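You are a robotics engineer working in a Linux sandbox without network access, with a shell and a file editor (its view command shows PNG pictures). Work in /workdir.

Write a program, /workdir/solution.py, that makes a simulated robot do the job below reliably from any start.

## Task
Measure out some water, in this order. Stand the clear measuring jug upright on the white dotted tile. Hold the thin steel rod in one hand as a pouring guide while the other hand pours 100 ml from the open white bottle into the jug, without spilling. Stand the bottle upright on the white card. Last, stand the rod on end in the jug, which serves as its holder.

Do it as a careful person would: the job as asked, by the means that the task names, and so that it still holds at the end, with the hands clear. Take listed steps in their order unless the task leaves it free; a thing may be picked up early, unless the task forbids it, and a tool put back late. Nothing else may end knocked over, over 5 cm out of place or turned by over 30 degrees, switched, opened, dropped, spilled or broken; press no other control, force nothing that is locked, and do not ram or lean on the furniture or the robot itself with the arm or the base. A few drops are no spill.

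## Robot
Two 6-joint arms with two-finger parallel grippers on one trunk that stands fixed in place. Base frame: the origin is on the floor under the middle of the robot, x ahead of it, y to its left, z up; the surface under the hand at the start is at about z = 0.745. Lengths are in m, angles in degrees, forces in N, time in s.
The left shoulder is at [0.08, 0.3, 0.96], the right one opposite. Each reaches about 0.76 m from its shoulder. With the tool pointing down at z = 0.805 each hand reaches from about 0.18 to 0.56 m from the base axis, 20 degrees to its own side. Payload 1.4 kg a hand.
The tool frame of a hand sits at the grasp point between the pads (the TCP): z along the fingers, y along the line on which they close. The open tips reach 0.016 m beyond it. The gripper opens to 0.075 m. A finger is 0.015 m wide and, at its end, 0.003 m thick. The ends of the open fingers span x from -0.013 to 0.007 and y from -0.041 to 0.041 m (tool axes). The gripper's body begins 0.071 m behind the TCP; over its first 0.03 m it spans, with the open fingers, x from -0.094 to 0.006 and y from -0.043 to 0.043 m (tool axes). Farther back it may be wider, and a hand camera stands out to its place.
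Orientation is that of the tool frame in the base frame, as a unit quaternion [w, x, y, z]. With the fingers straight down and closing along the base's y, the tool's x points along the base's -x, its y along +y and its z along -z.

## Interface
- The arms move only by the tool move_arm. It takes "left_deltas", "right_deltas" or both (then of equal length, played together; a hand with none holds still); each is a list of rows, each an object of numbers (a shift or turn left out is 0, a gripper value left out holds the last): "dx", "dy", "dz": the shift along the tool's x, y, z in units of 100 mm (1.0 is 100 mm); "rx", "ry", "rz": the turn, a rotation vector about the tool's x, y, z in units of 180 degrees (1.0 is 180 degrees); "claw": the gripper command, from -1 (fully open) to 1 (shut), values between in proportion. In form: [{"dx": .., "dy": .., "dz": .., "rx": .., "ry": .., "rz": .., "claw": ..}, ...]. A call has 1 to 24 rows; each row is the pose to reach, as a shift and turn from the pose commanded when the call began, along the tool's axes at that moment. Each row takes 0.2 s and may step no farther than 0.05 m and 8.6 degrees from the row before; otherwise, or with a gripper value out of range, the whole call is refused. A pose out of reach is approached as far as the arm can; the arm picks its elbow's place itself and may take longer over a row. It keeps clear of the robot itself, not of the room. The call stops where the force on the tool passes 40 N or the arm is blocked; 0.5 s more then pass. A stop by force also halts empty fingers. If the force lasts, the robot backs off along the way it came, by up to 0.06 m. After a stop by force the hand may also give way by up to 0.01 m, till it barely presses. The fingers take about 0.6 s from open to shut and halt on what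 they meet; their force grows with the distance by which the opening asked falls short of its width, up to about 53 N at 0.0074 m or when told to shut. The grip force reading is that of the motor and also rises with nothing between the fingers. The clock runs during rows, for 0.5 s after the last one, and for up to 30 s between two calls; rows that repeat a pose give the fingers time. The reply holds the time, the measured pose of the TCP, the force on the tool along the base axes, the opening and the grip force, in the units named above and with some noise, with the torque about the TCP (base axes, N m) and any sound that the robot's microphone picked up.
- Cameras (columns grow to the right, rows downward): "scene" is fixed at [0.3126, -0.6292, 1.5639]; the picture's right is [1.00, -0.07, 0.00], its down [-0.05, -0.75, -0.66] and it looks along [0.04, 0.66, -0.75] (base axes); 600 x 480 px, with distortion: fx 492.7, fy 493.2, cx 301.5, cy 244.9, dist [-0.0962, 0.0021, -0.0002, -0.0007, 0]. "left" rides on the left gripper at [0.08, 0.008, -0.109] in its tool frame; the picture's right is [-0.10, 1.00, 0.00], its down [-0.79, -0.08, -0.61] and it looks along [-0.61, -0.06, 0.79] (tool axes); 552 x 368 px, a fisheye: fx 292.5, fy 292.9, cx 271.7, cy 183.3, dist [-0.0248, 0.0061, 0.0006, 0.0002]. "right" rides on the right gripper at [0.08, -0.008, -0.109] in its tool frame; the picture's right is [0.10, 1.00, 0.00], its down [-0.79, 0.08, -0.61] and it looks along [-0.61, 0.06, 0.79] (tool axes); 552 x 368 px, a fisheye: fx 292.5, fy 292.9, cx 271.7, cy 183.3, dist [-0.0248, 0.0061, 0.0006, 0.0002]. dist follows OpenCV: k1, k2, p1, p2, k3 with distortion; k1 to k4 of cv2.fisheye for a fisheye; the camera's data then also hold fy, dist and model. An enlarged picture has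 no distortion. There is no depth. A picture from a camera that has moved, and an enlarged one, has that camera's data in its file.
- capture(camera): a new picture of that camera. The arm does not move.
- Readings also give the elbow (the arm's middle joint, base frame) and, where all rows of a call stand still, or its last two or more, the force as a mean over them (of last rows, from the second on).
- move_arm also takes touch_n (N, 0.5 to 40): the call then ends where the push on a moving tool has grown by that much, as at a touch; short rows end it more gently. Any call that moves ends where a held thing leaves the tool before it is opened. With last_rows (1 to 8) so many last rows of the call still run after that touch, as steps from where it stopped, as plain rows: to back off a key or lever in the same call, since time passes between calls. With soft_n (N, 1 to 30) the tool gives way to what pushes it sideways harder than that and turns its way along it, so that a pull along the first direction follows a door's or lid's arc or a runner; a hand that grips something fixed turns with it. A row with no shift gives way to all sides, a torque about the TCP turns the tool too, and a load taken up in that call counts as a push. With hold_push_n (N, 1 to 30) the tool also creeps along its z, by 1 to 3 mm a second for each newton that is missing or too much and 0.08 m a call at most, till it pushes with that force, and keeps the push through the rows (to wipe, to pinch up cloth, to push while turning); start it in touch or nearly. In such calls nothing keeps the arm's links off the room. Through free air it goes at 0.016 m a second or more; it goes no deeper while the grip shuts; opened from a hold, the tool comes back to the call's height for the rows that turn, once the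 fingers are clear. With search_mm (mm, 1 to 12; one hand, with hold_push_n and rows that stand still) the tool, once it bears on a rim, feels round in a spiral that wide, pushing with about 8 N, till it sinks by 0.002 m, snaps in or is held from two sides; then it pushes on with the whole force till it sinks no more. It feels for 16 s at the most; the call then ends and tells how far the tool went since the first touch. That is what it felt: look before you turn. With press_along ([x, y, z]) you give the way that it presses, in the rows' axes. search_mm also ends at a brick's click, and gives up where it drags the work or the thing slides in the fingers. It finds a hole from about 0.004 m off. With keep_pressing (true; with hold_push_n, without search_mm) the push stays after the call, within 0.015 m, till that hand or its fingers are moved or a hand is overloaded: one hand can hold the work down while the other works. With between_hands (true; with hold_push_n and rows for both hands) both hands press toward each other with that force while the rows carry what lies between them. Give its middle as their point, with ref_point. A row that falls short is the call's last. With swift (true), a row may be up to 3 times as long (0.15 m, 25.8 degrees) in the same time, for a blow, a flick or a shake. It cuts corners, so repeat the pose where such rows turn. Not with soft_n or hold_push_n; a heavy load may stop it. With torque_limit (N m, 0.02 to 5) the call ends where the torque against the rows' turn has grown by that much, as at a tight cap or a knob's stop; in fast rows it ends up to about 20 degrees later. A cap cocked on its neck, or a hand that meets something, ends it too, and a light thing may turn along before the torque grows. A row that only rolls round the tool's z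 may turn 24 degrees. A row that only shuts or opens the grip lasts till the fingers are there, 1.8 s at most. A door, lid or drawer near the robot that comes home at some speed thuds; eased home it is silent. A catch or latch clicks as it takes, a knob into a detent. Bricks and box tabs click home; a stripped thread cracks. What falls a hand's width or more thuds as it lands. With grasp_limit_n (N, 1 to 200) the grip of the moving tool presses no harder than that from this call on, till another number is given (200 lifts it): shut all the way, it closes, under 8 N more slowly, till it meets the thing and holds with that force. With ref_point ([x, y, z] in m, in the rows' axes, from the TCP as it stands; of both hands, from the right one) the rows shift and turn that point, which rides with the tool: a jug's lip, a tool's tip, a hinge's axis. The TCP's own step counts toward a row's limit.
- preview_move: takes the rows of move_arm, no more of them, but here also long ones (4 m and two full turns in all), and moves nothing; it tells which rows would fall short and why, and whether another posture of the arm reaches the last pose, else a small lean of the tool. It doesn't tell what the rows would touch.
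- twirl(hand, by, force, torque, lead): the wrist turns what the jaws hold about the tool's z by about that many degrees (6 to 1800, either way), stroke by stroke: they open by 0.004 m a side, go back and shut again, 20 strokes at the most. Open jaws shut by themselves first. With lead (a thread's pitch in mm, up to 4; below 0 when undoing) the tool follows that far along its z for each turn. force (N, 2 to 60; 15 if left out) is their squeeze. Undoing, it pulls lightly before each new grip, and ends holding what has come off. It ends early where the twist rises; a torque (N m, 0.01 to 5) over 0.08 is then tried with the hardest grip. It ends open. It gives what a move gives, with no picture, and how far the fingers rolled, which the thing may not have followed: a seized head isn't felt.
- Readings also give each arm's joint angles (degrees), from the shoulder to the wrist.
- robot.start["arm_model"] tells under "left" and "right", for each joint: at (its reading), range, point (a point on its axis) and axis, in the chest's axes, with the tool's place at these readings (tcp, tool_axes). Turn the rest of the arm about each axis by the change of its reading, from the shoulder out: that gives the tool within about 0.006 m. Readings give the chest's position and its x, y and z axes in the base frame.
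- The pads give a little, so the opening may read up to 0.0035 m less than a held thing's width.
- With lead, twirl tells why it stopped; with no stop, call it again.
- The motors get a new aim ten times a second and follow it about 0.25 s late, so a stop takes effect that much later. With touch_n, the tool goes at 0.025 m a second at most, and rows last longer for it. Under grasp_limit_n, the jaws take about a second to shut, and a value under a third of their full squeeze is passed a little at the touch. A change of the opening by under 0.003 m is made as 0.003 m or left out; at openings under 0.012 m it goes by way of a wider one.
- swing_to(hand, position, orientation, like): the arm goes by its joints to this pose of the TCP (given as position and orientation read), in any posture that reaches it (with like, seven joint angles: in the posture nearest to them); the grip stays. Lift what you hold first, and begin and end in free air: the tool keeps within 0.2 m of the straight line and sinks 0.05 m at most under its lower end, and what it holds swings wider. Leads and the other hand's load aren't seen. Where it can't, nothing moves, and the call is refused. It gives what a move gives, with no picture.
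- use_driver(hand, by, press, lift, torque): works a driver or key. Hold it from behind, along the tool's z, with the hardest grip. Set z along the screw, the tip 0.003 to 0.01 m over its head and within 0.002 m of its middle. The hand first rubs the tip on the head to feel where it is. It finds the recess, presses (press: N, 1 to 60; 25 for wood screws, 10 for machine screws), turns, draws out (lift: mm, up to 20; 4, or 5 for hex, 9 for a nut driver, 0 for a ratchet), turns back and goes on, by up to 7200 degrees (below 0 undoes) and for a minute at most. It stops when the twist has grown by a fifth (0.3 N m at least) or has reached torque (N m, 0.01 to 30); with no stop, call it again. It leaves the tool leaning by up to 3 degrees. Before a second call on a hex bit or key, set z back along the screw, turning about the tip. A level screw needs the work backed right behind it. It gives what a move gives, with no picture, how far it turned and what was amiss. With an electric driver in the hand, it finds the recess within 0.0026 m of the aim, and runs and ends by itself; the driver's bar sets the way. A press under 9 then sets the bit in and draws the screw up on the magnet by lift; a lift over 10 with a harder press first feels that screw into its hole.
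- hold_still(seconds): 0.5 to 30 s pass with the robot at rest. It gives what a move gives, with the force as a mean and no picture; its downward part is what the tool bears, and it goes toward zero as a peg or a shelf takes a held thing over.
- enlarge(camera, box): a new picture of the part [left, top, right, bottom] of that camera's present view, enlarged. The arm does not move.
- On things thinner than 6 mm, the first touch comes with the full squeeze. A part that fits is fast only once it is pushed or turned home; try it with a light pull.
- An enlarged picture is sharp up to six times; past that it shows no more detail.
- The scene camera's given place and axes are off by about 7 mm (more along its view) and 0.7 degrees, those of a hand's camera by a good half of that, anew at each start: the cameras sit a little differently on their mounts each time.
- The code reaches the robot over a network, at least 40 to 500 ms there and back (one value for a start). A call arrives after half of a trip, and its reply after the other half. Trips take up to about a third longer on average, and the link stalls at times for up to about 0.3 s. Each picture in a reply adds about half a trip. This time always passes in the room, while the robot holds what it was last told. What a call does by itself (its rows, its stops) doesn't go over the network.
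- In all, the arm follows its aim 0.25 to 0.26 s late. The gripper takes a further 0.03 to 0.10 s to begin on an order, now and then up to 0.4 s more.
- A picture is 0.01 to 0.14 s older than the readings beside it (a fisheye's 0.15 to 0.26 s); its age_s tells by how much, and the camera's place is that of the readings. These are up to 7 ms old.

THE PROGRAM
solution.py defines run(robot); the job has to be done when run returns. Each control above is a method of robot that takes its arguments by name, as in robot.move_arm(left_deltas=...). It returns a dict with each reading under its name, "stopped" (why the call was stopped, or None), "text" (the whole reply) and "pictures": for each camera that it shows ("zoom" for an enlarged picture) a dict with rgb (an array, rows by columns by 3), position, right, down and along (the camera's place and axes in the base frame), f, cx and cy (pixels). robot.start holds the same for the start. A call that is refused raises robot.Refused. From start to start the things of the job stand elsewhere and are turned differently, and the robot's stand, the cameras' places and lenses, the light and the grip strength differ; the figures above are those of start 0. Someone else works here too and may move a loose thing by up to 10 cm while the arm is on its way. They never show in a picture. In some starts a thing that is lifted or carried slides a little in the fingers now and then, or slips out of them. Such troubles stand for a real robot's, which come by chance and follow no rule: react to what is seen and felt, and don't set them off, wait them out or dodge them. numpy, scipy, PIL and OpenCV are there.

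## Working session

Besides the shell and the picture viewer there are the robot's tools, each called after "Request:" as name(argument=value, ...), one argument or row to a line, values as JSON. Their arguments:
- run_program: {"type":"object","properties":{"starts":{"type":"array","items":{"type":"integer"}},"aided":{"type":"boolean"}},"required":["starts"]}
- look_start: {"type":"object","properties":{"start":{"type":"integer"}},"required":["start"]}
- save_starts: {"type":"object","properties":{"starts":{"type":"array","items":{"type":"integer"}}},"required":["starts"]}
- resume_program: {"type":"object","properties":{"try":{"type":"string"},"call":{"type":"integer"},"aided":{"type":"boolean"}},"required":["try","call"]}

Start 0 reads:
time: 0.0
left_position: [0.3066, 0.3002, 0.8832]
left_orientation: [0.002, 0.004, 1.0, 0.003]
left_wrist_force: [-0.5, -0.3, 1.2]
left_wrist_torque: [0.0, -0.01, 0.0]
left_finger_gap: 0.0749
left_grip_force: 0.1
left_joint angles: [0.2, 8.0, 0.0, 118.5, 53.2, 90.3, -0.3]
left_elbow: [0.117, 0.3, 1.2209]
right_position: [0.3941, -0.299, 0.884]
right_orientation: [-0.007, -0.005, 1.0, -0.003]
right_wrist_force: [0.1, 0.4, 0.5]
right_wrist_torque: [0.0, -0.03, -0.02]
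right_finger_gap: 0.0749
right_grip_force: 0.1
right_joint angles: [0.3, 26.9, 0.0, 93.4, 60.5, 90.3, -0.3]
right_elbow: [0.199, -0.2989, 1.195]
chest position: [0.0, -0.0001, 0.9601]
chest axes: [[1.0, 0.0, 0.0], [0.0, 1.0, 0.0], [0.0, 0.0, 1.0]]
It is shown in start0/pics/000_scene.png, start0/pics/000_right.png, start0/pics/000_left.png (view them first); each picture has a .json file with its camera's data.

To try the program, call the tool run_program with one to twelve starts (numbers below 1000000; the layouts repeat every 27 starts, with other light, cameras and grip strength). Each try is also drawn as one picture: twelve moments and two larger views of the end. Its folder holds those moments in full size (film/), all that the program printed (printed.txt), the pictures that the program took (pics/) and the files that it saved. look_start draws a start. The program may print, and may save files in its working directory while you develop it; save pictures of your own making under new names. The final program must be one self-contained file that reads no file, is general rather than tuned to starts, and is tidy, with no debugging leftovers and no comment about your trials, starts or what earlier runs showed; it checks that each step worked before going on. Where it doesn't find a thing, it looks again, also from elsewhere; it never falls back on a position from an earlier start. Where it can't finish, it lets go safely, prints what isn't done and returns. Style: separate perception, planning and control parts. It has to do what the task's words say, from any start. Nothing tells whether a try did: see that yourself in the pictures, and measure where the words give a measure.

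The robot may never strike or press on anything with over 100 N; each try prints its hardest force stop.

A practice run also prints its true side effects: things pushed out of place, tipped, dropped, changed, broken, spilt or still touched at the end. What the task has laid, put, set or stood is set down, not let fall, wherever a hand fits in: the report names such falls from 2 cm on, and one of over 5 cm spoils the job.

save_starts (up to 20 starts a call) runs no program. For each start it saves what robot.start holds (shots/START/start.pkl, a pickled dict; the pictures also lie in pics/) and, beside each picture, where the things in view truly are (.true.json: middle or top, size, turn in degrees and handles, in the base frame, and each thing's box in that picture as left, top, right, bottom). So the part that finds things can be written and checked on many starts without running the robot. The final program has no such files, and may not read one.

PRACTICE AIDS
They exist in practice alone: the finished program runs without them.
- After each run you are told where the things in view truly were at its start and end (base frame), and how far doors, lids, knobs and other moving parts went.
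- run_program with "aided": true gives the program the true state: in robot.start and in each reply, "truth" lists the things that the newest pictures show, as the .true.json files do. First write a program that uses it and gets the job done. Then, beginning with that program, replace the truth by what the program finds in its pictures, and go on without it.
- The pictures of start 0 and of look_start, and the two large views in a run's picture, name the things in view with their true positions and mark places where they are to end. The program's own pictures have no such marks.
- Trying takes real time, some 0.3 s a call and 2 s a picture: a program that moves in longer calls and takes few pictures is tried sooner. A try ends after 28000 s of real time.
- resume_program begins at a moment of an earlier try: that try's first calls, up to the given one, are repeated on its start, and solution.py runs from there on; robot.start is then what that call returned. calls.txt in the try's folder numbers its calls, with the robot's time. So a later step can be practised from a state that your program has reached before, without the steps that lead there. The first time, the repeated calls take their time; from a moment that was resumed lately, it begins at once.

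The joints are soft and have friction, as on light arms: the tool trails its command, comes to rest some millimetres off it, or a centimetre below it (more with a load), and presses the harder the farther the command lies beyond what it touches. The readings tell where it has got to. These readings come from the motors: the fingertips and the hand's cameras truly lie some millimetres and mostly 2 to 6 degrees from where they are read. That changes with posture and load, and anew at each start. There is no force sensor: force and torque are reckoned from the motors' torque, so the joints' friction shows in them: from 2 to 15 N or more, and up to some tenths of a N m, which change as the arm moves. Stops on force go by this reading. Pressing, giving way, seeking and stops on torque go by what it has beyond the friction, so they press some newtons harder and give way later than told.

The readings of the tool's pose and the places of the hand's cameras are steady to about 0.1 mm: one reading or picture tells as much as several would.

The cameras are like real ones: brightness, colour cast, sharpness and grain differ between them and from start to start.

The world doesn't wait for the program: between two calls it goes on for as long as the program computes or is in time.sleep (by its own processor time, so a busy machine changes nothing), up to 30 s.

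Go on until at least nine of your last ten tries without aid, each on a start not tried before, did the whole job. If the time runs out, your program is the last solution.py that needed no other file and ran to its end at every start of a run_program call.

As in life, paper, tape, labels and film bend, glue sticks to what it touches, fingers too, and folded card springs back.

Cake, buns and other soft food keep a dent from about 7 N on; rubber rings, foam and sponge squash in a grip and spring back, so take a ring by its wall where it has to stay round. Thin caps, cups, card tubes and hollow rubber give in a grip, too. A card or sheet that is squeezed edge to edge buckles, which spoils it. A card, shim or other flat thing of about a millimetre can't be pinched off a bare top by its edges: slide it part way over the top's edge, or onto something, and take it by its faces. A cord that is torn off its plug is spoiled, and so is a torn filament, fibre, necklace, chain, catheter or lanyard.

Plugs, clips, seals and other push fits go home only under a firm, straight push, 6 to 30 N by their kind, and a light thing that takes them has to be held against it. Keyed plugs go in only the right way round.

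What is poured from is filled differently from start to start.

```bash
cd /workdir; ls -laR . | head -50; cat start0/pics/*.json; nproc; free -g; python3 -V; pip list 2>/dev/null | head -50
```

```text
.:
total 16
drwxr-xr-x  4 agent agent 4096 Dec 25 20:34 .
drwxr-xr-x 22 root  root  4096 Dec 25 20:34 ..
drwxr-xr-x  2 agent agent 4096 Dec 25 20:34 pics
drwxr-xr-x  3 agent agent 4096 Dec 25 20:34 start0

./pics:
total 8
drwxr-xr-x 2 agent agent 4096 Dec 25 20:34 .
drwxr-xr-x 4 agent agent 4096 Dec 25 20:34 ..

./start0:
total 12
drwxr-xr-x 3 agent agent 4096 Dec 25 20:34 .
drwxr-xr-x 4 agent agent 4096 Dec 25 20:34 ..
drwxr-xr-x 2 agent agent 4096 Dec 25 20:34 pics

./start0/pics:
total 984
drwxr-xr-x 2 agent agent   4096 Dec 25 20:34 .
drwxr-xr-x 3 agent agent   4096 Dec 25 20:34 ..
-rw-r--r-- 1 agent agent    272 Jan  1  1970 000_left.json
-rw-r--r-- 1 agent agent 288594 Jan  1  1970 000_left.png
-rw-r--r-- 1 agent agent    275 Jan  1  1970 000_right.json
-rw-r--r-- 1 agent agent 258949 Jan  1  1970 000_right.png
-rw-r--r-- 1 agent agent    279 Jan  1  1970 000_scene.json
-rw-r--r-- 1 agent agent 430173 Jan  1  1970 000_scene.png
{"position": [0.226, 0.3079, 0.9925], "right": [0.1065, 0.9943, 0.0058], "down": [0.7837, -0.0875, 0.615], "along": [0.612, -0.0611, -0.7885], "f": 292.5, "cx": 271.7, "cy": 183.3, "fy": 292.9, "dist": [-0.0248, 0.0061, 0.0006, 0.0002], "model": "fisheye", "age_s": 0.244}{"position": [0.3152, -0.3073, 0.9945], "right": [-0.1081, 0.9941, -0.0034], "down": [0.7943, 0.0884, 0.6011], "along": [0.5978, 0.0623, -0.7992], "f": 292.5, "cx": 271.7, "cy": 183.3, "fy": 292.9, "dist": [-0.0248, 0.0061, 0.0006, 0.0002], "model": "fisheye", "age_s": 0.23}{"position": [0.3126, -0.6292, 1.5639], "right": [0.9978, -0.0656, 0.0], "down": [-0.0493, -0.7497, -0.6599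], "along": [0.0433, 0.6585, -0.7513], "f": 492.7, "cx": 301.5, "cy": 244.9, "fy": 493.2, "dist": [-0.0962, 0.0021, -0.0002, -0.0007, 0], "model": "radial", "age_s": 0.047}2
               total        used        free      shared  buff/cache   available
Mem:               3           0           3           0           0           3
Swap:              0           0           0
Python 3.13.15
```

View /workdir/start0/pics/000_scene.png

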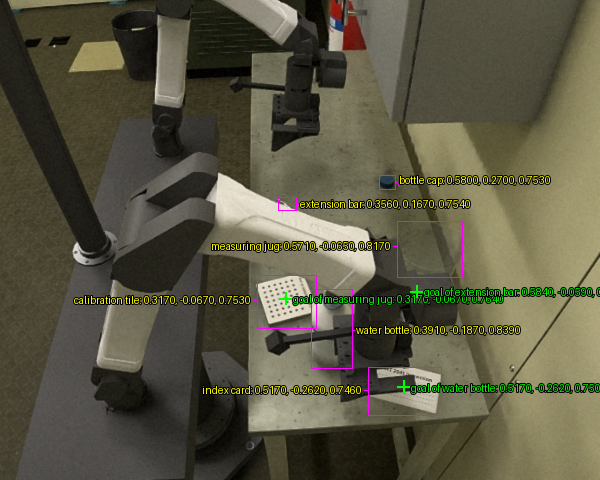

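View /workdir/start0/pics/000_right.png

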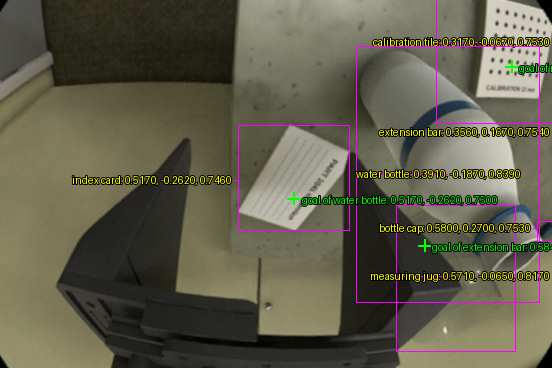

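View /workdir/start0/pics/000_left.png

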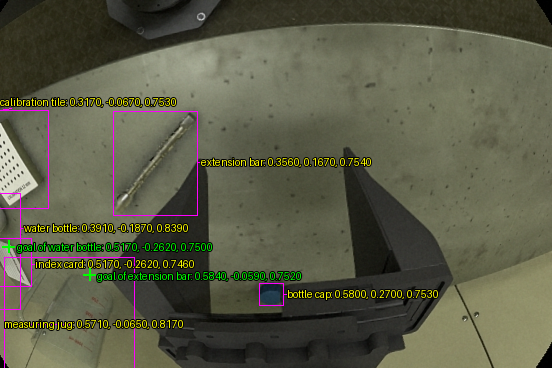

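Request:
save_starts(
  starts=[0,1,2,3,4,5,6,7,8,9,10,11,12,13,14,15,16,17,18,19],
)

```text
shots/0: start.pkl, pics/000_scene.true.json, pics/000_right.true.json, pics/000_left.true.json
shots/1: start.pkl, pics/000_scene.true.json, pics/000_right.true.json, pics/000_left.true.json
shots/2: start.pkl, pics/000_scene.true.json, pics/000_right.true.json, pics/000_left.true.json
shots/3: start.pkl, pics/000_scene.true.json, pics/000_right.true.json, pics/000_left.true.json
shots/4: start.pkl, pics/000_scene.true.json, pics/000_right.true.json, pics/000_left.true.json
shots/5: start.pkl, pics/000_scene.true.json, pics/000_right.true.json, pics/000_left.true.json
shots/6: start.pkl, pics/000_scene.true.json, pics/000_right.true.json, pics/000_left.true.json
shots/7: start.pkl, pics/000_scene.true.json, pics/000_right.true.json, pics/000_left.true.json
shots/8: start.pkl, pics/000_scene.true.json, pics/000_right.true.json, pics/000_left.true.json
shots/9: start.pkl, pics/000_scene.true.json, pics/000_right.true.json, pics/000_left.true.json
shots/10: start.pkl, pics/000_scene.true.json, pics/000_right.true.json, pics/000_left.true.json
shots/11: start.pkl, pics/000_scene.true.json, pics/000_right.true.json, pics/000_left.true.json
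shots/12: start.pkl, pics/000_scene.true.json, pics/000_right.true.json, pics/000_left.true.json
shots/13: start.pkl, pics/000_scene.true.json, pics/000_right.true.json, pics/000_left.true.json
shots/14: start.pkl, pics/000_scene.true.json, pics/000_right.true.json, pics/000_left.true.json
shots/15: start.pkl, pics/000_scene.true.json, pics/000_right.true.json, pics/000_left.true.json
shots/16: start.pkl, pics/000_scene.true.json, pics/000_right.true.json, pics/000_left.true.json
shots/17: start.pkl, pics/000_scene.true.json, pics/000_right.true.json, pics/000_left.true.json
shots/18: start.pkl, pics/000_scene.true.json, pics/000_right.true.json, pics/000_left.true.json
shots/19: start.pkl, pics/000_scene.true.json, pics/000_right.true.json, pics/000_left.true.json
```

Request:
save_starts(
  starts=[20,21,22,23,24,25,26],
)

```text
shots/20: start.pkl, pics/000_scene.true.json, pics/000_right.true.json, pics/000_left.true.json
shots/21: start.pkl, pics/000_scene.true.json, pics/000_right.true.json, pics/000_left.true.json
shots/22: start.pkl, pics/000_scene.true.json, pics/000_right.true.json, pics/000_left.true.json
shots/23: start.pkl, pics/000_scene.true.json, pics/000_right.true.json, pics/000_left.true.json
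shots/24: start.pkl, pics/000_scene.true.json, pics/000_right.true.json, pics/000_left.true.json
shots/25: start.pkl, pics/000_scene.true.json, pics/000_right.true.json, pics/000_left.true.json
shots/26: start.pkl, pics/000_scene.true.json, pics/000_right.true.json, pics/000_left.true.json
```

```bash
cd /workdir; ls -R shots/0; cat shots/0/pics/000_scene.true.json; echo; python3 -c "
import pickle,pprint,numpy as np
d=pickle.load(open('shots/0/start.pkl','rb'))
for k,v in d.items():
    if k=='pictures':
        for c,p in v.items(): print(c,{a:(b.shape if hasattr(b,'shape') and b.ndim>1 else b) for a,b in p.items()})
    else: print(k,':',v)
"; python3 -c "
import cv2,scipy,numpy,PIL;print(cv2.__version__,scipy.__version__,numpy.__version__,PIL.__version__)
import importlib
for m in ['matplotlib','torch','sklearn','skimage','numba']:
    try: importlib.import_module(m);print(m,'ok')
    except Exception as e: print(m,'no')
"; which gcc g++
```

```text
shots/0:
pics
start.pkl

shots/0/pics:
000_left.json
000_left.png
000_left.true.json
000_right.json
000_right.png
000_right.true.json
000_scene.json
000_scene.png
000_scene.true.json
{"time_s": 0.0, "things": [{"name": "measuring jug", "centre": [0.571, -0.065, 0.817], "size": [0.173, 0.12, 0.145], "yaw": -155.0, "tilt": 0, "foot_top_z": [0.745, 0.89], "handles": [[0.498, -0.099, 0.825]], "box": [397, 221, 462, 277]}, {"name": "calibration tile", "centre": [0.317, -0.067, 0.753], "size": [0.1, 0.1, 0.016], "yaw": 104.0, "tilt": 0, "foot_top_z": [0.745, 0.761], "box": [257, 275, 316, 328]}, {"name": "extension bar", "centre": [0.356, 0.167, 0.754], "size": [0.15, 0.018, 0.019], "yaw": 127.0, "tilt": 0, "foot_top_z": [0.745, 0.764], "box": [278, 197, 296, 210]}, {"name": "water bottle", "centre": [0.391, -0.187, 0.839], "size":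 [0.068, 0.068, 0.188], "yaw": 163.0, "tilt": 0, "foot_top_z": [0.745, 0.933], "box": [311, 289, 352, 368]}, {"name": "index card", "centre": [0.517, -0.262, 0.746], "size": [0.127, 0.076, 0.002], "yaw": -20.0, "tilt": 0, "foot_top_z": [0.745, 0.747], "box": [368, 367, 441, 415]}, {"name": "bottle cap", "centre": [0.58, 0.27, 0.753], "size": [0.036, 0.036, 0.016], "yaw": 0.0, "tilt": 0, "foot_top_z": [0.745, 0.761], "box": [379, 175, 395, 189]}]}
stopped : None
text : time: 0.0
left_position: [0.3066, 0.3002, 0.8832]
left_orientation: [0.002, 0.004, 1.0, 0.003]
left_wrist_force: [-0.5, -0.3, 1.2]
left_wrist_torque: [0.0, -0.01, 0.0]
left_finger_gap: 0.0749
left_grip_force: 0.1
left_joint angles: [0.2, 8.0, 0.0, 118.5, 53.2, 90.3, -0.3]
left_elbow: [0.117, 0.3, 1.2209]
right_position: [0.3941, -0.299, 0.884]
right_orientation: [-0.007, -0.005, 1.0, -0.003]
right_wrist_force: [0.1, 0.4, 0.5]
right_wrist_torque: [0.0, -0.03, -0.02]
right_finger_gap: 0.0749
right_grip_force: 0.1
right_joint angles: [0.3, 26.9, 0.0, 93.4, 60.5, 90.3, -0.3]
right_elbow: [0.199, -0.2989, 1.195]
chest position: [0.0, -0.0001, 0.9601]
chest axes: [[1.0, 0.0, 0.0], [0.0, 1.0, 0.0], [0.0, 0.0, 1.0]]
time : 0.0
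left_position : [0.3066, 0.3002, 0.8832]
left_orientation : [0.002, 0.004, 1.0, 0.003]
left_wrist_force : [-0.5, -0.3, 1.2]
left_wrist_torque : [0.0, -0.01, 0.0]
left_finger_gap : 0.0749
left_grip_force : 0.1
left_joint angles : [0.2, 8.0, 0.0, 118.5, 53.2, 90.3, -0.3]
left_elbow : [0.117, 0.3, 1.2209]
right_position : [0.3941, -0.299, 0.884]
right_orientation : [-0.007, -0.005, 1.0, -0.003]
right_wrist_force : [0.1, 0.4, 0.5]
right_wrist_torque : [0.0, -0.03, -0.02]
right_finger_gap : 0.0749
right_grip_force : 0.1
right_joint angles : [0.3, 26.9, 0.0, 93.4, 60.5, 90.3, -0.3]
right_elbow : [0.199, -0.2989, 1.195]
chest position : [0.0, -0.0001, 0.9601]
chest axes : [[1.0, 0.0, 0.0], [0.0, 1.0, 0.0], [0.0, 0.0, 1.0]]
scene {'position': array([ 0.3126, -0.6292,  1.5639]), 'right': array([ 0.9978, -0.0656,  0.    ]), 'down': array([-0.0493, -0.7497, -0.6599]), 'along': array([ 0.0433,  0.6585, -0.7513]), 'f': 492.7, 'cx': 301.5, 'cy': 244.9, 'fy': 493.2, 'dist': array([-0.0962,  0.0021, -0.0002, -0.0007,  0.    ]), 'model': 'radial', 'age_s': 0.047, 'rgb': (480, 600, 3)}
right {'position': array([ 0.3152, -0.3073,  0.9945]), 'right': array([-0.1081,  0.9941, -0.0034]), 'down': array([0.7943, 0.0884, 0.6011]), 'along': array([ 0.5978,  0.0623, -0.7992]), 'f': 292.5, 'cx': 271.7, 'cy': 183.3, 'fy': 292.9, 'dist': array([-0.0248,  0.0061,  0.0006,  0.0002]), 'model': 'fisheye', 'age_s': 0.23, 'rgb': (368, 552, 3)}
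left {'position': array([0.226 , 0.3079, 0.9925]), 'right': array([0.1065, 0.9943, 0.0058]), 'down': array([ 0.7837, -0.0875,  0.615 ]), 'along': array([ 0.612 , -0.0611, -0.7885]), 'f': 292.5, 'cx': 271.7, 'cy': 183.3, 'fy': 292.9, 'dist': array([-0.0248,  0.0061,  0.0006,  0.0002]), 'model': 'fisheye', 'age_s': 0.244, 'rgb': (368, 552, 3)}
arm_model : {'left': {'at': [0.24, 8.04, 0.0, 118.48, 53.22, 90.31, -0.26], 'range': [[-148.0, 173.0], [-88.0, 118.0], [0.0, 0.0], [2.0, 175.0], [-88.0, 88.0], [2.0, 178.0], [-118.0, 118.0]], 'point': [[0.06, 0.3, -0.0409], [0.08, 0.2999, 0.0], [0.08, 0.2999, 0.0], [0.1169, 0.2997, 0.2614], [0.3495, 0.2987, 0.1638], [0.3893, 0.2986, 0.09], [0.35, 0.299, 0.0545]], 'axis': [[0.0, 0.0, -1.0], [0.0043, 1.0, 0.0], [0.0, 0.0, 0.0], [0.0043, 1.0, 0.0], [0.0043, 1.0, 0.0], [1.0, -0.0043, 0.0044], [-0.0044, -0.0054, 1.0]], 'slides': [False, False, False, False, False, False, False], 'tcp': [0.3066, 0.3001, -0.0767], 'tool_axes': [[-1.0, 0.0088, -0.0044], [0.0088, 0.9999, 0.0055], [0.0044, 0.0054, -1.0]]}, 'right': {'at': [0.33, 26.87, 0.0, 93.41, 60.48, 90.27, -0.3], 'range': [[-148.0, 173.0], [-88.0, 118.0], [0.0, 0.0], [2.0, 175.0], [-88.0, 88.0], [2.0, 178.0], [-118.0, 118.0]], 'point': [[0.06, -0.3, -0.0409], [0.08, -0.2999, 0.0], [0.08, -0.2999, 0.0], [0.1993, -0.2992, 0.2355], [0.4412, -0.2978, 0.1637], [0.4797, -0.2976, 0.0892], [0.4397, -0.298, 0.0545]], 'axis': [[0.0, 0.0, 1.0], [-0.0058, 1.0, 0.0], [0.0, 0.0, 0.0], [-0.0058, 1.0, 0.0], [-0.0058, 1.0, 0.0], [-0.9999, -0.0058, 0.0133], [-0.0133, -0.0048, -0.9999]], 'slides': [False, False, False, False, False, False, False], 'tcp': [0.394, -0.2991, -0.0759], 'tool_axes': [[-0.9999, -0.0109, 0.0134], [-0.011, 0.9999, -0.0046], [-0.0133, -0.0048, -0.9999]]}}
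4.12.0 1.16.1 2.3.5 12.3.0
matplotlib no
torch no
sklearn no
skimage no
numba nowhich: no gcc in (/usr/local/sbin:/usr/local/bin:/usr/sbin:/usr/bin:/sbin:/bin)
which: no g++ in (/usr/local/sbin:/usr/local/bin:/usr/sbin:/usr/bin:/sbin:/bin)
```

```bash
cd /workdir; mkdir -p dev; cat > dev/overview.py <<'E'
import json,pickle,numpy as np,cv2
for s in range(27):
    T={}
    for c in ['scene','left','right']:
        for t in json.load(open(f'shots/{s}/pics/000_{c}.true.json'))['things']: T[t['name']]=t
    d=pickle.load(open(f'shots/{s}/start.pkl','rb'))
    print(s,'L',d['left_position'],'R',d['right_position'],'cam',d['scene']['position'],d['scene']['along'], d['scene']['f'])
    for n,t in sorted(T.items()): print('    ',n,t['centre'],t['size'],t['yaw'],t['tilt'],t['foot_top_z'],t.get('handles',''))
for k in range(3):
    ims=[cv2.imread(f'shots/{s}/pics/000_scene.png') for s in range(9*k,9*k+9)]
    cv2.imwrite(f'dev/ov{k}.png',np.vstack([np.hstack(ims[3*i:3*i+3]) for i in range(3)]))
E
python3 dev/overview.py
```

```text
Traceback (most recent call last):
  File "/workdir/dev/overview.py", line 7, in <module>
    print(s,'L',d['left_position'],'R',d['right_position'],'cam',d['scene']['position'],d['scene']['along'], d['scene']['f'])
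                                                                 ~^^^^^^^^^
KeyError: 'scene'
```

```bash
cd /workdir; sed -i "s/d\['scene'\]/d['pictures']['scene']/g" dev/overview.py; python3 dev/overview.py
```

```text
0 L [0.3066, 0.3002, 0.8832] R [0.3941, -0.299, 0.884] cam [ 0.3126 -0.6292  1.5639] [ 0.0433  0.6585 -0.7513] 492.7
     bottle cap [0.58, 0.27, 0.753] [0.036, 0.036, 0.016] 0.0 0 [0.745, 0.761] 
     calibration tile [0.317, -0.067, 0.753] [0.1, 0.1, 0.016] 104.0 0 [0.745, 0.761] 
     extension bar [0.356, 0.167, 0.754] [0.15, 0.018, 0.019] 127.0 0 [0.745, 0.764] 
     index card [0.517, -0.262, 0.746] [0.127, 0.076, 0.002] -20.0 0 [0.745, 0.747] 
     measuring jug [0.571, -0.065, 0.817] [0.173, 0.12, 0.145] -155.0 0 [0.745, 0.89] [[0.498, -0.099, 0.825]]
     water bottle [0.391, -0.187, 0.839] [0.068, 0.068, 0.188] 163.0 0 [0.745, 0.933] 
1 L [0.3954, 0.303, 0.8874] R [0.3995, -0.3006, 0.8848] cam [ 0.4158 -0.5596  1.5923] [-0.0813  0.6964 -0.713 ] 593.4
     bottle cap [0.63, 0.32, 0.753] [0.036, 0.036, 0.016] 0.0 0 [0.745, 0.761] 
     calibration tile [0.337, -0.001, 0.753] [0.1, 0.1, 0.016] -1.0 0 [0.745, 0.761] 
     extension bar [0.362, 0.138, 0.754] [0.15, 0.018, 0.019] -64.0 0 [0.745, 0.764] 
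     index card [0.587, -0.107, 0.746] [0.127, 0.076, 0.002] -23.0 0 [0.745, 0.747] 
     measuring jug [0.572, 0.129, 0.817] [0.173, 0.12, 0.145] 175.0 0 [0.745, 0.89] [[0.492, 0.137, 0.825]]
     water bottle [0.406, -0.137, 0.839] [0.068, 0.068, 0.188] 104.0 0 [0.745, 0.933] 
2 L [0.3974, 0.3009, 0.8857] R [0.3939, -0.3007, 0.8852] cam [0.3577 0.8107 1.4102] [ 0.1667 -0.7868 -0.5942] 525.8
     bottle cap [0.68, 0.32, 0.753] [0.036, 0.036, 0.016] 0.0 0 [0.745, 0.761] 
     calibration tile [0.419, -0.056, 0.753] [0.1, 0.1, 0.016] -33.0 0 [0.745, 0.761] 
     extension bar [0.493, 0.323, 0.754] [0.15, 0.018, 0.019] 129.0 0 [0.745, 0.764] 
     index card [0.63, -0.234, 0.746] [0.127, 0.076, 0.002] 92.0 0 [0.745, 0.747] 
     measuring jug [0.693, 0.128, 0.817] [0.173, 0.12, 0.145] -102.0 0 [0.745, 0.89] [[0.676, 0.049, 0.825]]
     water bottle [0.37, -0.209, 0.839] [0.068, 0.068, 0.188] -85.0 0 [0.745, 0.933] 
3 L [0.3075, 0.3, 0.8864] R [0.3988, -0.2998, 0.886] cam [-0.1196 -0.518   1.5277] [ 0.4833  0.5612 -0.6719] 593.4
     bottle cap [0.53, 0.32, 0.753] [0.036, 0.036, 0.016] 0.0 0 [0.745, 0.761] 
     calibration tile [0.258, -0.081, 0.753] [0.1, 0.1, 0.016] 99.0 0 [0.745, 0.761] 
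     extension bar [0.26, 0.28, 0.754] [0.15, 0.018, 0.019] 164.0 0 [0.745, 0.764] 
     index card [0.533, -0.201, 0.746] [0.127, 0.076, 0.002] -76.0 0 [0.745, 0.747] 
     measuring jug [0.463, 0.044, 0.817] [0.173, 0.12, 0.145] 127.0 0 [0.745, 0.89] [[0.415, 0.108, 0.825]]
     water bottle [0.389, -0.218, 0.839] [0.068, 0.068, 0.188] 91.0 0 [0.745, 0.933] 
4 L [0.3061, 0.3, 0.884] R [0.3976, -0.2994, 0.8741] cam [ 0.5226 -0.5081  1.673 ] [-0.2051  0.4949 -0.8444] 506.3
     bottle cap [0.58, 0.27, 0.753] [0.036, 0.036, 0.016] 0.0 0 [0.745, 0.761] 
     calibration tile [0.293, -0.015, 0.753] [0.1, 0.1, 0.016] 148.0 0 [0.745, 0.761] 
     extension bar [0.386, 0.193, 0.754] [0.15, 0.018, 0.019] -70.0 0 [0.745, 0.764] 
     index card [0.573, -0.24, 0.746] [0.127, 0.076, 0.002] -7.0 0 [0.745, 0.747] 
     measuring jug [0.48, -0.065, 0.817] [0.173, 0.12, 0.145] -108.0 0 [0.745, 0.89] [[0.455, -0.141, 0.825]]
     water bottle [0.278, -0.231, 0.839] [0.068, 0.068, 0.188] -140.0 0 [0.745, 0.933] 
5 L [0.3065, 0.3007, 0.8851] R [0.3997, -0.2988, 0.8848] cam [-0.15    0.5129  1.9176] [ 0.3945 -0.3818 -0.8358] 593.4
     bottle cap [0.58, 0.32, 0.753] [0.036, 0.036, 0.016] 0.0 0 [0.745, 0.761] 
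     calibration tile [0.335, -0.047, 0.753] [0.1, 0.1, 0.016] 39.0 0 [0.745, 0.761] 
     extension bar [0.393, 0.294, 0.754] [0.15, 0.018, 0.019] 0.0 0 [0.745, 0.764] 
     index card [0.594, -0.19, 0.746] [0.127, 0.076, 0.002] -50.0 0 [0.745, 0.747] 
     measuring jug [0.588, 0.061, 0.817] [0.173, 0.12, 0.145] 9.0 0 [0.745, 0.89] [[0.668, 0.073, 0.825]]
     water bottle [0.475, -0.201, 0.839] [0.068, 0.068, 0.188] 2.0 0 [0.745, 0.933] 
6 L [0.3942, 0.3, 0.8897] R [0.3983, -0.2986, 0.8858] cam [ 0.6085 -0.4884  1.6411] [-0.2173  0.5599 -0.7995] 494.7
     bottle cap [0.63, 0.32, 0.753] [0.036, 0.036, 0.016] 0.0 0 [0.745, 0.761] 
     calibration tile [0.452, -0.06, 0.753] [0.1, 0.1, 0.016] 7.0 0 [0.745, 0.761] 
     extension bar [0.41, 0.32, 0.754] [0.15, 0.018, 0.019] 113.0 0 [0.745, 0.764] 
     index card [0.642, -0.145, 0.746] [0.127, 0.076, 0.002] 33.0 0 [0.745, 0.747] 
     measuring jug [0.55, 0.135, 0.817] [0.173, 0.12, 0.145] -111.0 0 [0.745, 0.89] [[0.52, 0.06, 0.825]]
     water bottle [0.436, -0.221, 0.839] [0.068, 0.068, 0.188] 175.0 0 [0.745, 0.933] 
7 L [0.3991, 0.3016, 0.8608] R [0.3056, -0.3021, 0.8842] cam [ 0.498  -0.7272  1.9609] [-0.0772  0.5386 -0.839 ] 593.4
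     bottle cap [0.58, 0.27, 0.753] [0.036, 0.036, 0.016] 0.0 0 [0.745, 0.761] 
     calibration tile [0.382, -0.091, 0.753] [0.1, 0.1, 0.016] -145.0 0 [0.745, 0.761] 
     extension bar [0.332, 0.235, 0.754] [0.15, 0.018, 0.019] -43.0 0 [0.745, 0.764] 
     index card [0.549, -0.257, 0.746] [0.127, 0.076, 0.002] 87.0 0 [0.745, 0.747] 
     measuring jug [0.587, 0.063, 0.817] [0.173, 0.12, 0.145] 154.0 0 [0.745, 0.89] [[0.515, 0.099, 0.825]]
     water bottle [0.393, -0.286, 0.839] [0.068, 0.068, 0.188] -82.0 0 [0.745, 0.933] 
8 L [0.3942, 0.2996, 0.8893] R [0.3997, -0.3003, 0.8846] cam [ 0.588  -0.5059  1.688 ] [-0.1153  0.5161 -0.8488] 531.0
     bottle cap [0.73, 0.27, 0.753] [0.036, 0.036, 0.016] 0.0 0 [0.745, 0.761] 
     calibration tile [0.472, -0.094, 0.753] [0.1, 0.1, 0.016] -154.0 0 [0.745, 0.761] 
     extension bar [0.469, 0.243, 0.754] [0.15, 0.018, 0.019] 145.0 0 [0.745, 0.764] 
     index card [0.755, -0.203, 0.746] [0.127, 0.076, 0.002] 10.0 0 [0.745, 0.747] 
     measuring jug [0.68, 0.06, 0.817] [0.173, 0.12, 0.145] 169.0 0 [0.745, 0.89] [[0.601, 0.075, 0.825]]
     water bottle [0.511, -0.276, 0.839] [0.068, 0.068, 0.188] -1.0 0 [0.745, 0.933] 
9 L [0.3981, 0.2978, 0.8844] R [0.3977, -0.3034, 0.8836] cam [ 0.5892 -0.9335  2.2593] [-0.1077  0.57   -0.8146] 593.4
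     bottle cap [0.63, 0.27, 0.753] [0.036, 0.036, 0.016] 0.0 0 [0.745, 0.761] 
     calibration tile [0.36, -0.026, 0.753] [0.1, 0.1, 0.016] 110.0 0 [0.745, 0.761] 
     extension bar [0.478, 0.246, 0.754] [0.15, 0.018, 0.019] -95.0 0 [0.745, 0.764] 
     index card [0.514, -0.217, 0.746] [0.127, 0.076, 0.002] 96.0 0 [0.745, 0.747] 
     measuring jug [0.648, -0.09, 0.817] [0.173, 0.12, 0.145] -78.0 0 [0.745, 0.89] [[0.665, -0.169, 0.825]]
     water bottle [0.362, -0.214, 0.839] [0.068, 0.068, 0.188] 63.0 0 [0.745, 0.933] 
10 L [0.397, 0.3005, 0.8849] R [0.3966, -0.3022, 0.8846] cam [ 0.4193 -0.9135  1.7734] [ 0.0041  0.7618 -0.6478] 593.4
     bottle cap [0.63, 0.37, 0.753] [0.036, 0.036, 0.016] 0.0 0 [0.745, 0.761] 
     calibration tile [0.393, 0.014, 0.753] [0.1, 0.1, 0.016] 84.0 0 [0.745, 0.761] 
     extension bar [0.407, 0.192, 0.754] [0.15, 0.018, 0.019] -24.0 0 [0.745, 0.764] 
     index card [0.595, -0.074, 0.746] [0.127, 0.076, 0.002] -6.0 0 [0.745, 0.747] 
     measuring jug [0.64, 0.188, 0.817] [0.173, 0.12, 0.145] 10.0 0 [0.745, 0.89] [[0.72, 0.201, 0.825]]
     water bottle [0.37, -0.176, 0.839] [0.068, 0.068, 0.188] 40.0 0 [0.745, 0.933] 
11 L [0.3994, 0.2998, 0.885] R [0.4984, -0.2963, 0.8754] cam [-0.4844  0.9353  1.9199] [ 0.5737 -0.5325 -0.6223] 593.4
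     bottle cap [0.68, 0.32, 0.753] [0.036, 0.036, 0.016] 0.0 0 [0.745, 0.761] 
     calibration tile [0.421, -0.087, 0.753] [0.1, 0.1, 0.016] 154.0 0 [0.745, 0.761] 
     extension bar [0.385, 0.166, 0.754] [0.15, 0.018, 0.019] -114.0 0 [0.745, 0.764] 
     index card [0.609, -0.232, 0.746] [0.127, 0.076, 0.002] -99.0 0 [0.745, 0.747] 
     measuring jug [0.667, 0.204, 0.817] [0.173, 0.12, 0.145] -177.0 0 [0.745, 0.89] [[0.587, 0.2, 0.825]]
     water bottle [0.377, -0.24, 0.839] [0.068, 0.068, 0.188] -69.0 0 [0.745, 0.933] 
12 L [0.3029, 0.2996, 0.8868] R [0.3971, -0.2996, 0.8747] cam [0.0905 0.0229 1.7523] [ 0.2555 -0.0404 -0.966 ] 586.6
     bottle cap [0.58, 0.27, 0.753] [0.036, 0.036, 0.016] 0.0 0 [0.745, 0.761] 
     calibration tile [0.378, -0.001, 0.753] [0.1, 0.1, 0.016] -94.0 0 [0.745, 0.761] 
     extension bar [0.333, 0.185, 0.754] [0.15, 0.018, 0.019] -180.0 0 [0.745, 0.764] 
     index card [0.483, -0.192, 0.746] [0.127, 0.076, 0.002] -49.0 0 [0.745, 0.747] 
     measuring jug [0.563, 0.079, 0.817] [0.173, 0.12, 0.145] 95.0 0 [0.745, 0.89] [[0.556, 0.159, 0.825]]
     water bottle [0.286, -0.25, 0.839] [0.068, 0.068, 0.188] 37.0 0 [0.745, 0.933] 
13 L [0.3984, 0.2995, 0.8668] R [0.394, -0.3001, 0.8844] cam [-0.13   -1.0507  2.1366] [ 0.2916  0.6409 -0.7101] 593.4
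     bottle cap [0.58, 0.27, 0.753] [0.036, 0.036, 0.016] 0.0 0 [0.745, 0.761] 
     calibration tile [0.392, -0.082, 0.753] [0.1, 0.1, 0.016] -73.0 0 [0.745, 0.761] 
     extension bar [0.34, 0.279, 0.754] [0.15, 0.018, 0.019] -179.0 0 [0.745, 0.764] 
     index card [0.578, -0.263, 0.746] [0.127, 0.076, 0.002] 66.0 0 [0.745, 0.747] 
     measuring jug [0.461, 0.157, 0.817] [0.173, 0.12, 0.145] 95.0 0 [0.745, 0.89] [[0.453, 0.237, 0.825]]
     water bottle [0.377, -0.206, 0.839] [0.068, 0.068, 0.188] 75.0 0 [0.745, 0.933] 
14 L [0.3069, 0.3008, 0.8853] R [0.3959, -0.2992, 0.885] cam [ 0.4185 -0.4715  1.6706] [-0.0723  0.5748 -0.8151] 593.4
     bottle cap [0.58, 0.37, 0.753] [0.036, 0.036, 0.016] 0.0 0 [0.745, 0.761] 
     calibration tile [0.328, 0.109, 0.753] [0.1, 0.1, 0.016] 75.0 0 [0.745, 0.761] 
     extension bar [0.34, 0.29, 0.754] [0.15, 0.018, 0.019] -139.0 0 [0.745, 0.764] 
     index card [0.577, -0.166, 0.746] [0.127, 0.076, 0.002] -58.0 0 [0.745, 0.747] 
     measuring jug [0.553, 0.04, 0.817] [0.173, 0.12, 0.145] 96.0 0 [0.745, 0.89] [[0.545, 0.119, 0.825]]
     water bottle [0.387, -0.08, 0.839] [0.068, 0.068, 0.188] 33.0 0 [0.745, 0.933] 
15 L [0.3072, 0.3001, 0.8854] R [0.3968, -0.3007, 0.8844] cam [-0.3921 -0.7043  1.6834] [ 0.5535  0.5987 -0.579 ] 593.4
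     bottle cap [0.53, 0.37, 0.753] [0.036, 0.036, 0.016] 0.0 0 [0.745, 0.761] 
     calibration tile [0.335, 0.032, 0.753] [0.1, 0.1, 0.016] -83.0 0 [0.745, 0.761] 
     extension bar [0.223, 0.123, 0.754] [0.15, 0.018, 0.019] -96.0 0 [0.745, 0.764] 
     index card [0.512, -0.147, 0.746] [0.127, 0.076, 0.002] -151.0 0 [0.745, 0.747] 
     measuring jug [0.494, 0.113, 0.817] [0.173, 0.12, 0.145] -108.0 0 [0.745, 0.89] [[0.47, 0.037, 0.825]]
     water bottle [0.327, -0.122, 0.839] [0.068, 0.068, 0.188] 164.0 0 [0.745, 0.933] 
16 L [0.3059, 0.2992, 0.8861] R [0.3989, -0.2989, 0.8854] cam [0.1039 0.4527 1.682 ] [ 0.1818 -0.4787 -0.8589] 593.4
     bottle cap [0.53, 0.27, 0.753] [0.036, 0.036, 0.016] 0.0 0 [0.745, 0.761] 
     calibration tile [0.301, -0.095, 0.753] [0.1, 0.1, 0.016] 179.0 0 [0.745, 0.761] 
     extension bar [0.383, 0.111, 0.754] [0.15, 0.018, 0.019] -115.0 0 [0.745, 0.764] 
     index card [0.53, -0.273, 0.746] [0.127, 0.076, 0.002] 9.0 0 [0.745, 0.747] 
     measuring jug [0.489, -0.075, 0.817] [0.173, 0.12, 0.145] 0.0 0 [0.745, 0.89] [[0.569, -0.075, 0.825]]
     water bottle [0.299, -0.287, 0.839] [0.068, 0.068, 0.188] -160.0 0 [0.745, 0.933] 
17 L [0.3978, 0.3004, 0.885] R [0.3077, -0.2986, 0.8881] cam [ 0.5079 -0.6513  1.4469] [-0.0554  0.7663 -0.6401] 500.3
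     bottle cap [0.63, 0.27, 0.753] [0.036, 0.036, 0.016] 0.0 0 [0.745, 0.761] 
     calibration tile [0.418, -0.125, 0.753] [0.1, 0.1, 0.016] -36.0 0 [0.745, 0.761] 
     extension bar [0.422, 0.126, 0.754] [0.15, 0.018, 0.019] 87.0 0 [0.745, 0.764] 
     index card [0.555, -0.164, 0.746] [0.127, 0.076, 0.002] 112.0 0 [0.745, 0.747] 
     measuring jug [0.631, 0.007, 0.817] [0.173, 0.12, 0.145] 166.0 0 [0.745, 0.89] [[0.553, 0.026, 0.825]]
     water bottle [0.38, -0.282, 0.84] [0.068, 0.068, 0.188] -43.0 1 [0.745, 0.934] 
18 L [0.3963, 0.2994, 0.8844] R [0.3941, -0.2976, 0.8841] cam [ 0.6041 -0.6603  1.4304] [-0.1772  0.7816 -0.598 ] 493.7
     bottle cap [0.63, 0.37, 0.753] [0.036, 0.036, 0.016] 0.0 0 [0.745, 0.761] 
     calibration tile [0.446, 0.018, 0.753] [0.1, 0.1, 0.016] -65.0 0 [0.745, 0.761] 
     extension bar [0.369, 0.185, 0.754] [0.15, 0.018, 0.019] -48.0 0 [0.745, 0.764] 
     index card [0.585, -0.157, 0.746] [0.127, 0.076, 0.002] 149.0 0 [0.745, 0.747] 
     measuring jug [0.642, 0.103, 0.817] [0.173, 0.12, 0.145] -83.0 0 [0.745, 0.89] [[0.652, 0.024, 0.825]]
     water bottle [0.372, -0.163, 0.839] [0.068, 0.068, 0.188] 174.0 0 [0.745, 0.933] 
19 L [0.3084, 0.3004, 0.8851] R [0.3061, -0.2995, 0.8844] cam [ 0.4656 -0.8121  1.8736] [-0.0745  0.6462 -0.7595] 593.4
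     bottle cap [0.58, 0.32, 0.753] [0.036, 0.036, 0.016] 0.0 0 [0.745, 0.761] 
     calibration tile [0.336, 0.039, 0.753] [0.1, 0.1, 0.016] -101.0 0 [0.745, 0.761] 
     extension bar [0.345, 0.227, 0.754] [0.15, 0.018, 0.019] 108.0 0 [0.745, 0.764] 
     index card [0.519, -0.206, 0.746] [0.127, 0.076, 0.002] 3.0 0 [0.745, 0.747] 
     measuring jug [0.576, 0.16, 0.817] [0.173, 0.12, 0.145] 47.0 0 [0.745, 0.89] [[0.63, 0.219, 0.825]]
     water bottle [0.41, -0.242, 0.839] [0.068, 0.068, 0.188] -99.0 0 [0.745, 0.933] 
20 L [0.3062, 0.2978, 0.8849] R [0.3977, -0.2989, 0.8844] cam [ 0.5039 -0.5495  1.6446] [-0.1716  0.6663 -0.7256] 593.4
     bottle cap [0.53, 0.37, 0.753] [0.036, 0.036, 0.016] 0.0 0 [0.745, 0.761] 
     calibration tile [0.345, 0.05, 0.753] [0.1, 0.1, 0.016] 14.0 0 [0.745, 0.761] 
     extension bar [0.283, 0.216, 0.754] [0.15, 0.018, 0.019] -106.0 0 [0.745, 0.764] 
     index card [0.521, -0.034, 0.746] [0.127, 0.076, 0.002] 40.0 0 [0.745, 0.747] 
     measuring jug [0.521, 0.211, 0.817] [0.173, 0.12, 0.145] -119.0 0 [0.745, 0.89] [[0.483, 0.141, 0.825]]
     water bottle [0.289, -0.167, 0.839] [0.068, 0.068, 0.188] -117.0 0 [0.745, 0.933] 
21 L [0.3962, 0.3002, 0.8853] R [0.398, -0.3024, 0.8848] cam [ 0.5727 -0.531   1.6402] [-0.1417  0.5619 -0.815 ] 468.1
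     bottle cap [0.63, 0.27, 0.753] [0.036, 0.036, 0.016] 0.0 0 [0.745, 0.761] 
     calibration tile [0.475, -0.135, 0.753] [0.1, 0.1, 0.016] 113.0 0 [0.745, 0.761] 
     extension bar [0.459, 0.247, 0.754] [0.15, 0.018, 0.019] 80.0 0 [0.745, 0.764] 
     index card [0.656, -0.222, 0.746] [0.127, 0.076, 0.002] -47.0 0 [0.745, 0.747] 
     measuring jug [0.608, 0.089, 0.817] [0.173, 0.12, 0.145] -48.0 0 [0.745, 0.89] [[0.661, 0.029, 0.825]]
     water bottle [0.5, -0.282, 0.839] [0.068, 0.068, 0.188] -161.0 0 [0.745, 0.933] 
22 L [0.303, 0.3008, 0.8873] R [0.3972, -0.2986, 0.8844] cam [-0.0175 -0.9841  2.1508] [ 0.2231  0.6157 -0.7558] 593.4
     bottle cap [0.58, 0.32, 0.753] [0.036, 0.036, 0.016] 0.0 0 [0.745, 0.761] 
     calibration tile [0.388, 0.106, 0.753] [0.1, 0.1, 0.016] -79.0 0 [0.745, 0.761] 
     extension bar [0.403, 0.274, 0.754] [0.15, 0.018, 0.019] 71.0 0 [0.745, 0.764] 
     index card [0.494, -0.184, 0.746] [0.127, 0.076, 0.002] -16.0 0 [0.745, 0.747] 
     measuring jug [0.568, -0.014, 0.817] [0.173, 0.12, 0.145] -2.0 0 [0.745, 0.89] [[0.648, -0.017, 0.825]]
     water bottle [0.317, -0.229, 0.839] [0.068, 0.068, 0.188] -28.0 0 [0.745, 0.933] 
23 L [0.3053, 0.3001, 0.8848] R [0.3938, -0.3026, 0.8843] cam [ 0.4627 -0.5597  1.6345] [-0.1262  0.6169 -0.7768] 518.5
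     bottle cap [0.58, 0.32, 0.753] [0.036, 0.036, 0.016] 0.0 0 [0.745, 0.761] 
     calibration tile [0.313, -0.031, 0.753] [0.1, 0.1, 0.016] -26.0 0 [0.745, 0.761] 
     extension bar [0.4, 0.129, 0.754] [0.15, 0.018, 0.019] 101.0 0 [0.745, 0.764] 
     index card [0.608, -0.14, 0.746] [0.127, 0.076, 0.002] 82.0 0 [0.745, 0.747] 
     measuring jug [0.572, 0.152, 0.817] [0.173, 0.12, 0.145] 56.0 0 [0.745, 0.89] [[0.618, 0.218, 0.825]]
     water bottle [0.473, -0.157, 0.839] [0.068, 0.068, 0.188] -72.0 0 [0.745, 0.933] 
24 L [0.3969, 0.2981, 0.8866] R [0.3995, -0.3, 0.8863] cam [ 0.6077 -0.6307  1.5268] [-0.1987  0.7226 -0.6621] 568.3
     bottle cap [0.63, 0.32, 0.753] [0.036, 0.036, 0.016] 0.0 0 [0.745, 0.761] 
     calibration tile [0.411, 0.034, 0.753] [0.1, 0.1, 0.016] -73.0 0 [0.745, 0.761] 
     extension bar [0.505, 0.294, 0.754] [0.15, 0.018, 0.019] -35.0 0 [0.745, 0.764] 
     index card [0.62, -0.084, 0.746] [0.127, 0.076, 0.002] -137.0 0 [0.745, 0.747] 
     measuring jug [0.589, 0.099, 0.817] [0.173, 0.12, 0.145] 24.0 0 [0.745, 0.89] [[0.663, 0.132, 0.825]]
     water bottle [0.371, -0.109, 0.839] [0.068, 0.068, 0.188] 139.0 0 [0.745, 0.933] 
25 L [0.3058, 0.2979, 0.8863] R [0.3985, -0.2997, 0.8856] cam [ 0.2266 -0.0961  1.8085] [ 0.016   0.1165 -0.9931] 533.2
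     bottle cap [0.53, 0.32, 0.753] [0.036, 0.036, 0.016] 0.0 0 [0.745, 0.761] 
     calibration tile [0.321, 0.029, 0.753] [0.1, 0.1, 0.016] 76.0 0 [0.745, 0.761] 
     extension bar [0.264, 0.239, 0.754] [0.15, 0.018, 0.019] -81.0 0 [0.745, 0.764] 
     index card [0.476, -0.127, 0.746] [0.127, 0.076, 0.002] 34.0 0 [0.745, 0.747] 
     measuring jug [0.514, 0.095, 0.817] [0.173, 0.12, 0.145] -132.0 0 [0.745, 0.89] [[0.46, 0.036, 0.825]]
     water bottle [0.298, -0.169, 0.839] [0.068, 0.068, 0.188] -95.0 0 [0.745, 0.933] 
26 L [0.3968, 0.3, 0.8846] R [0.4974, -0.3001, 0.8722] cam [ 0.1032 -0.7622  1.132 ] [ 0.3689  0.8969 -0.244 ] 547.8
     bottle cap [0.63, 0.27, 0.753] [0.036, 0.036, 0.016] 0.0 0 [0.745, 0.761] 
     calibration tile [0.393, -0.113, 0.753] [0.1, 0.1, 0.016] -154.0 0 [0.745, 0.761] 
     extension bar [0.422, 0.032, 0.754] [0.15, 0.018, 0.019] -179.0 0 [0.745, 0.764] 
     index card [0.601, -0.214, 0.746] [0.127, 0.076, 0.002] -97.0 0 [0.745, 0.747] 
     measuring jug [0.611, 0.078, 0.817] [0.173, 0.12, 0.145] -175.0 0 [0.745, 0.89] [[0.531, 0.071, 0.825]]
     water bottle [0.397, -0.243, 0.839] [0.068, 0.068, 0.188] 30.0 0 [0.745, 0.933] 
```

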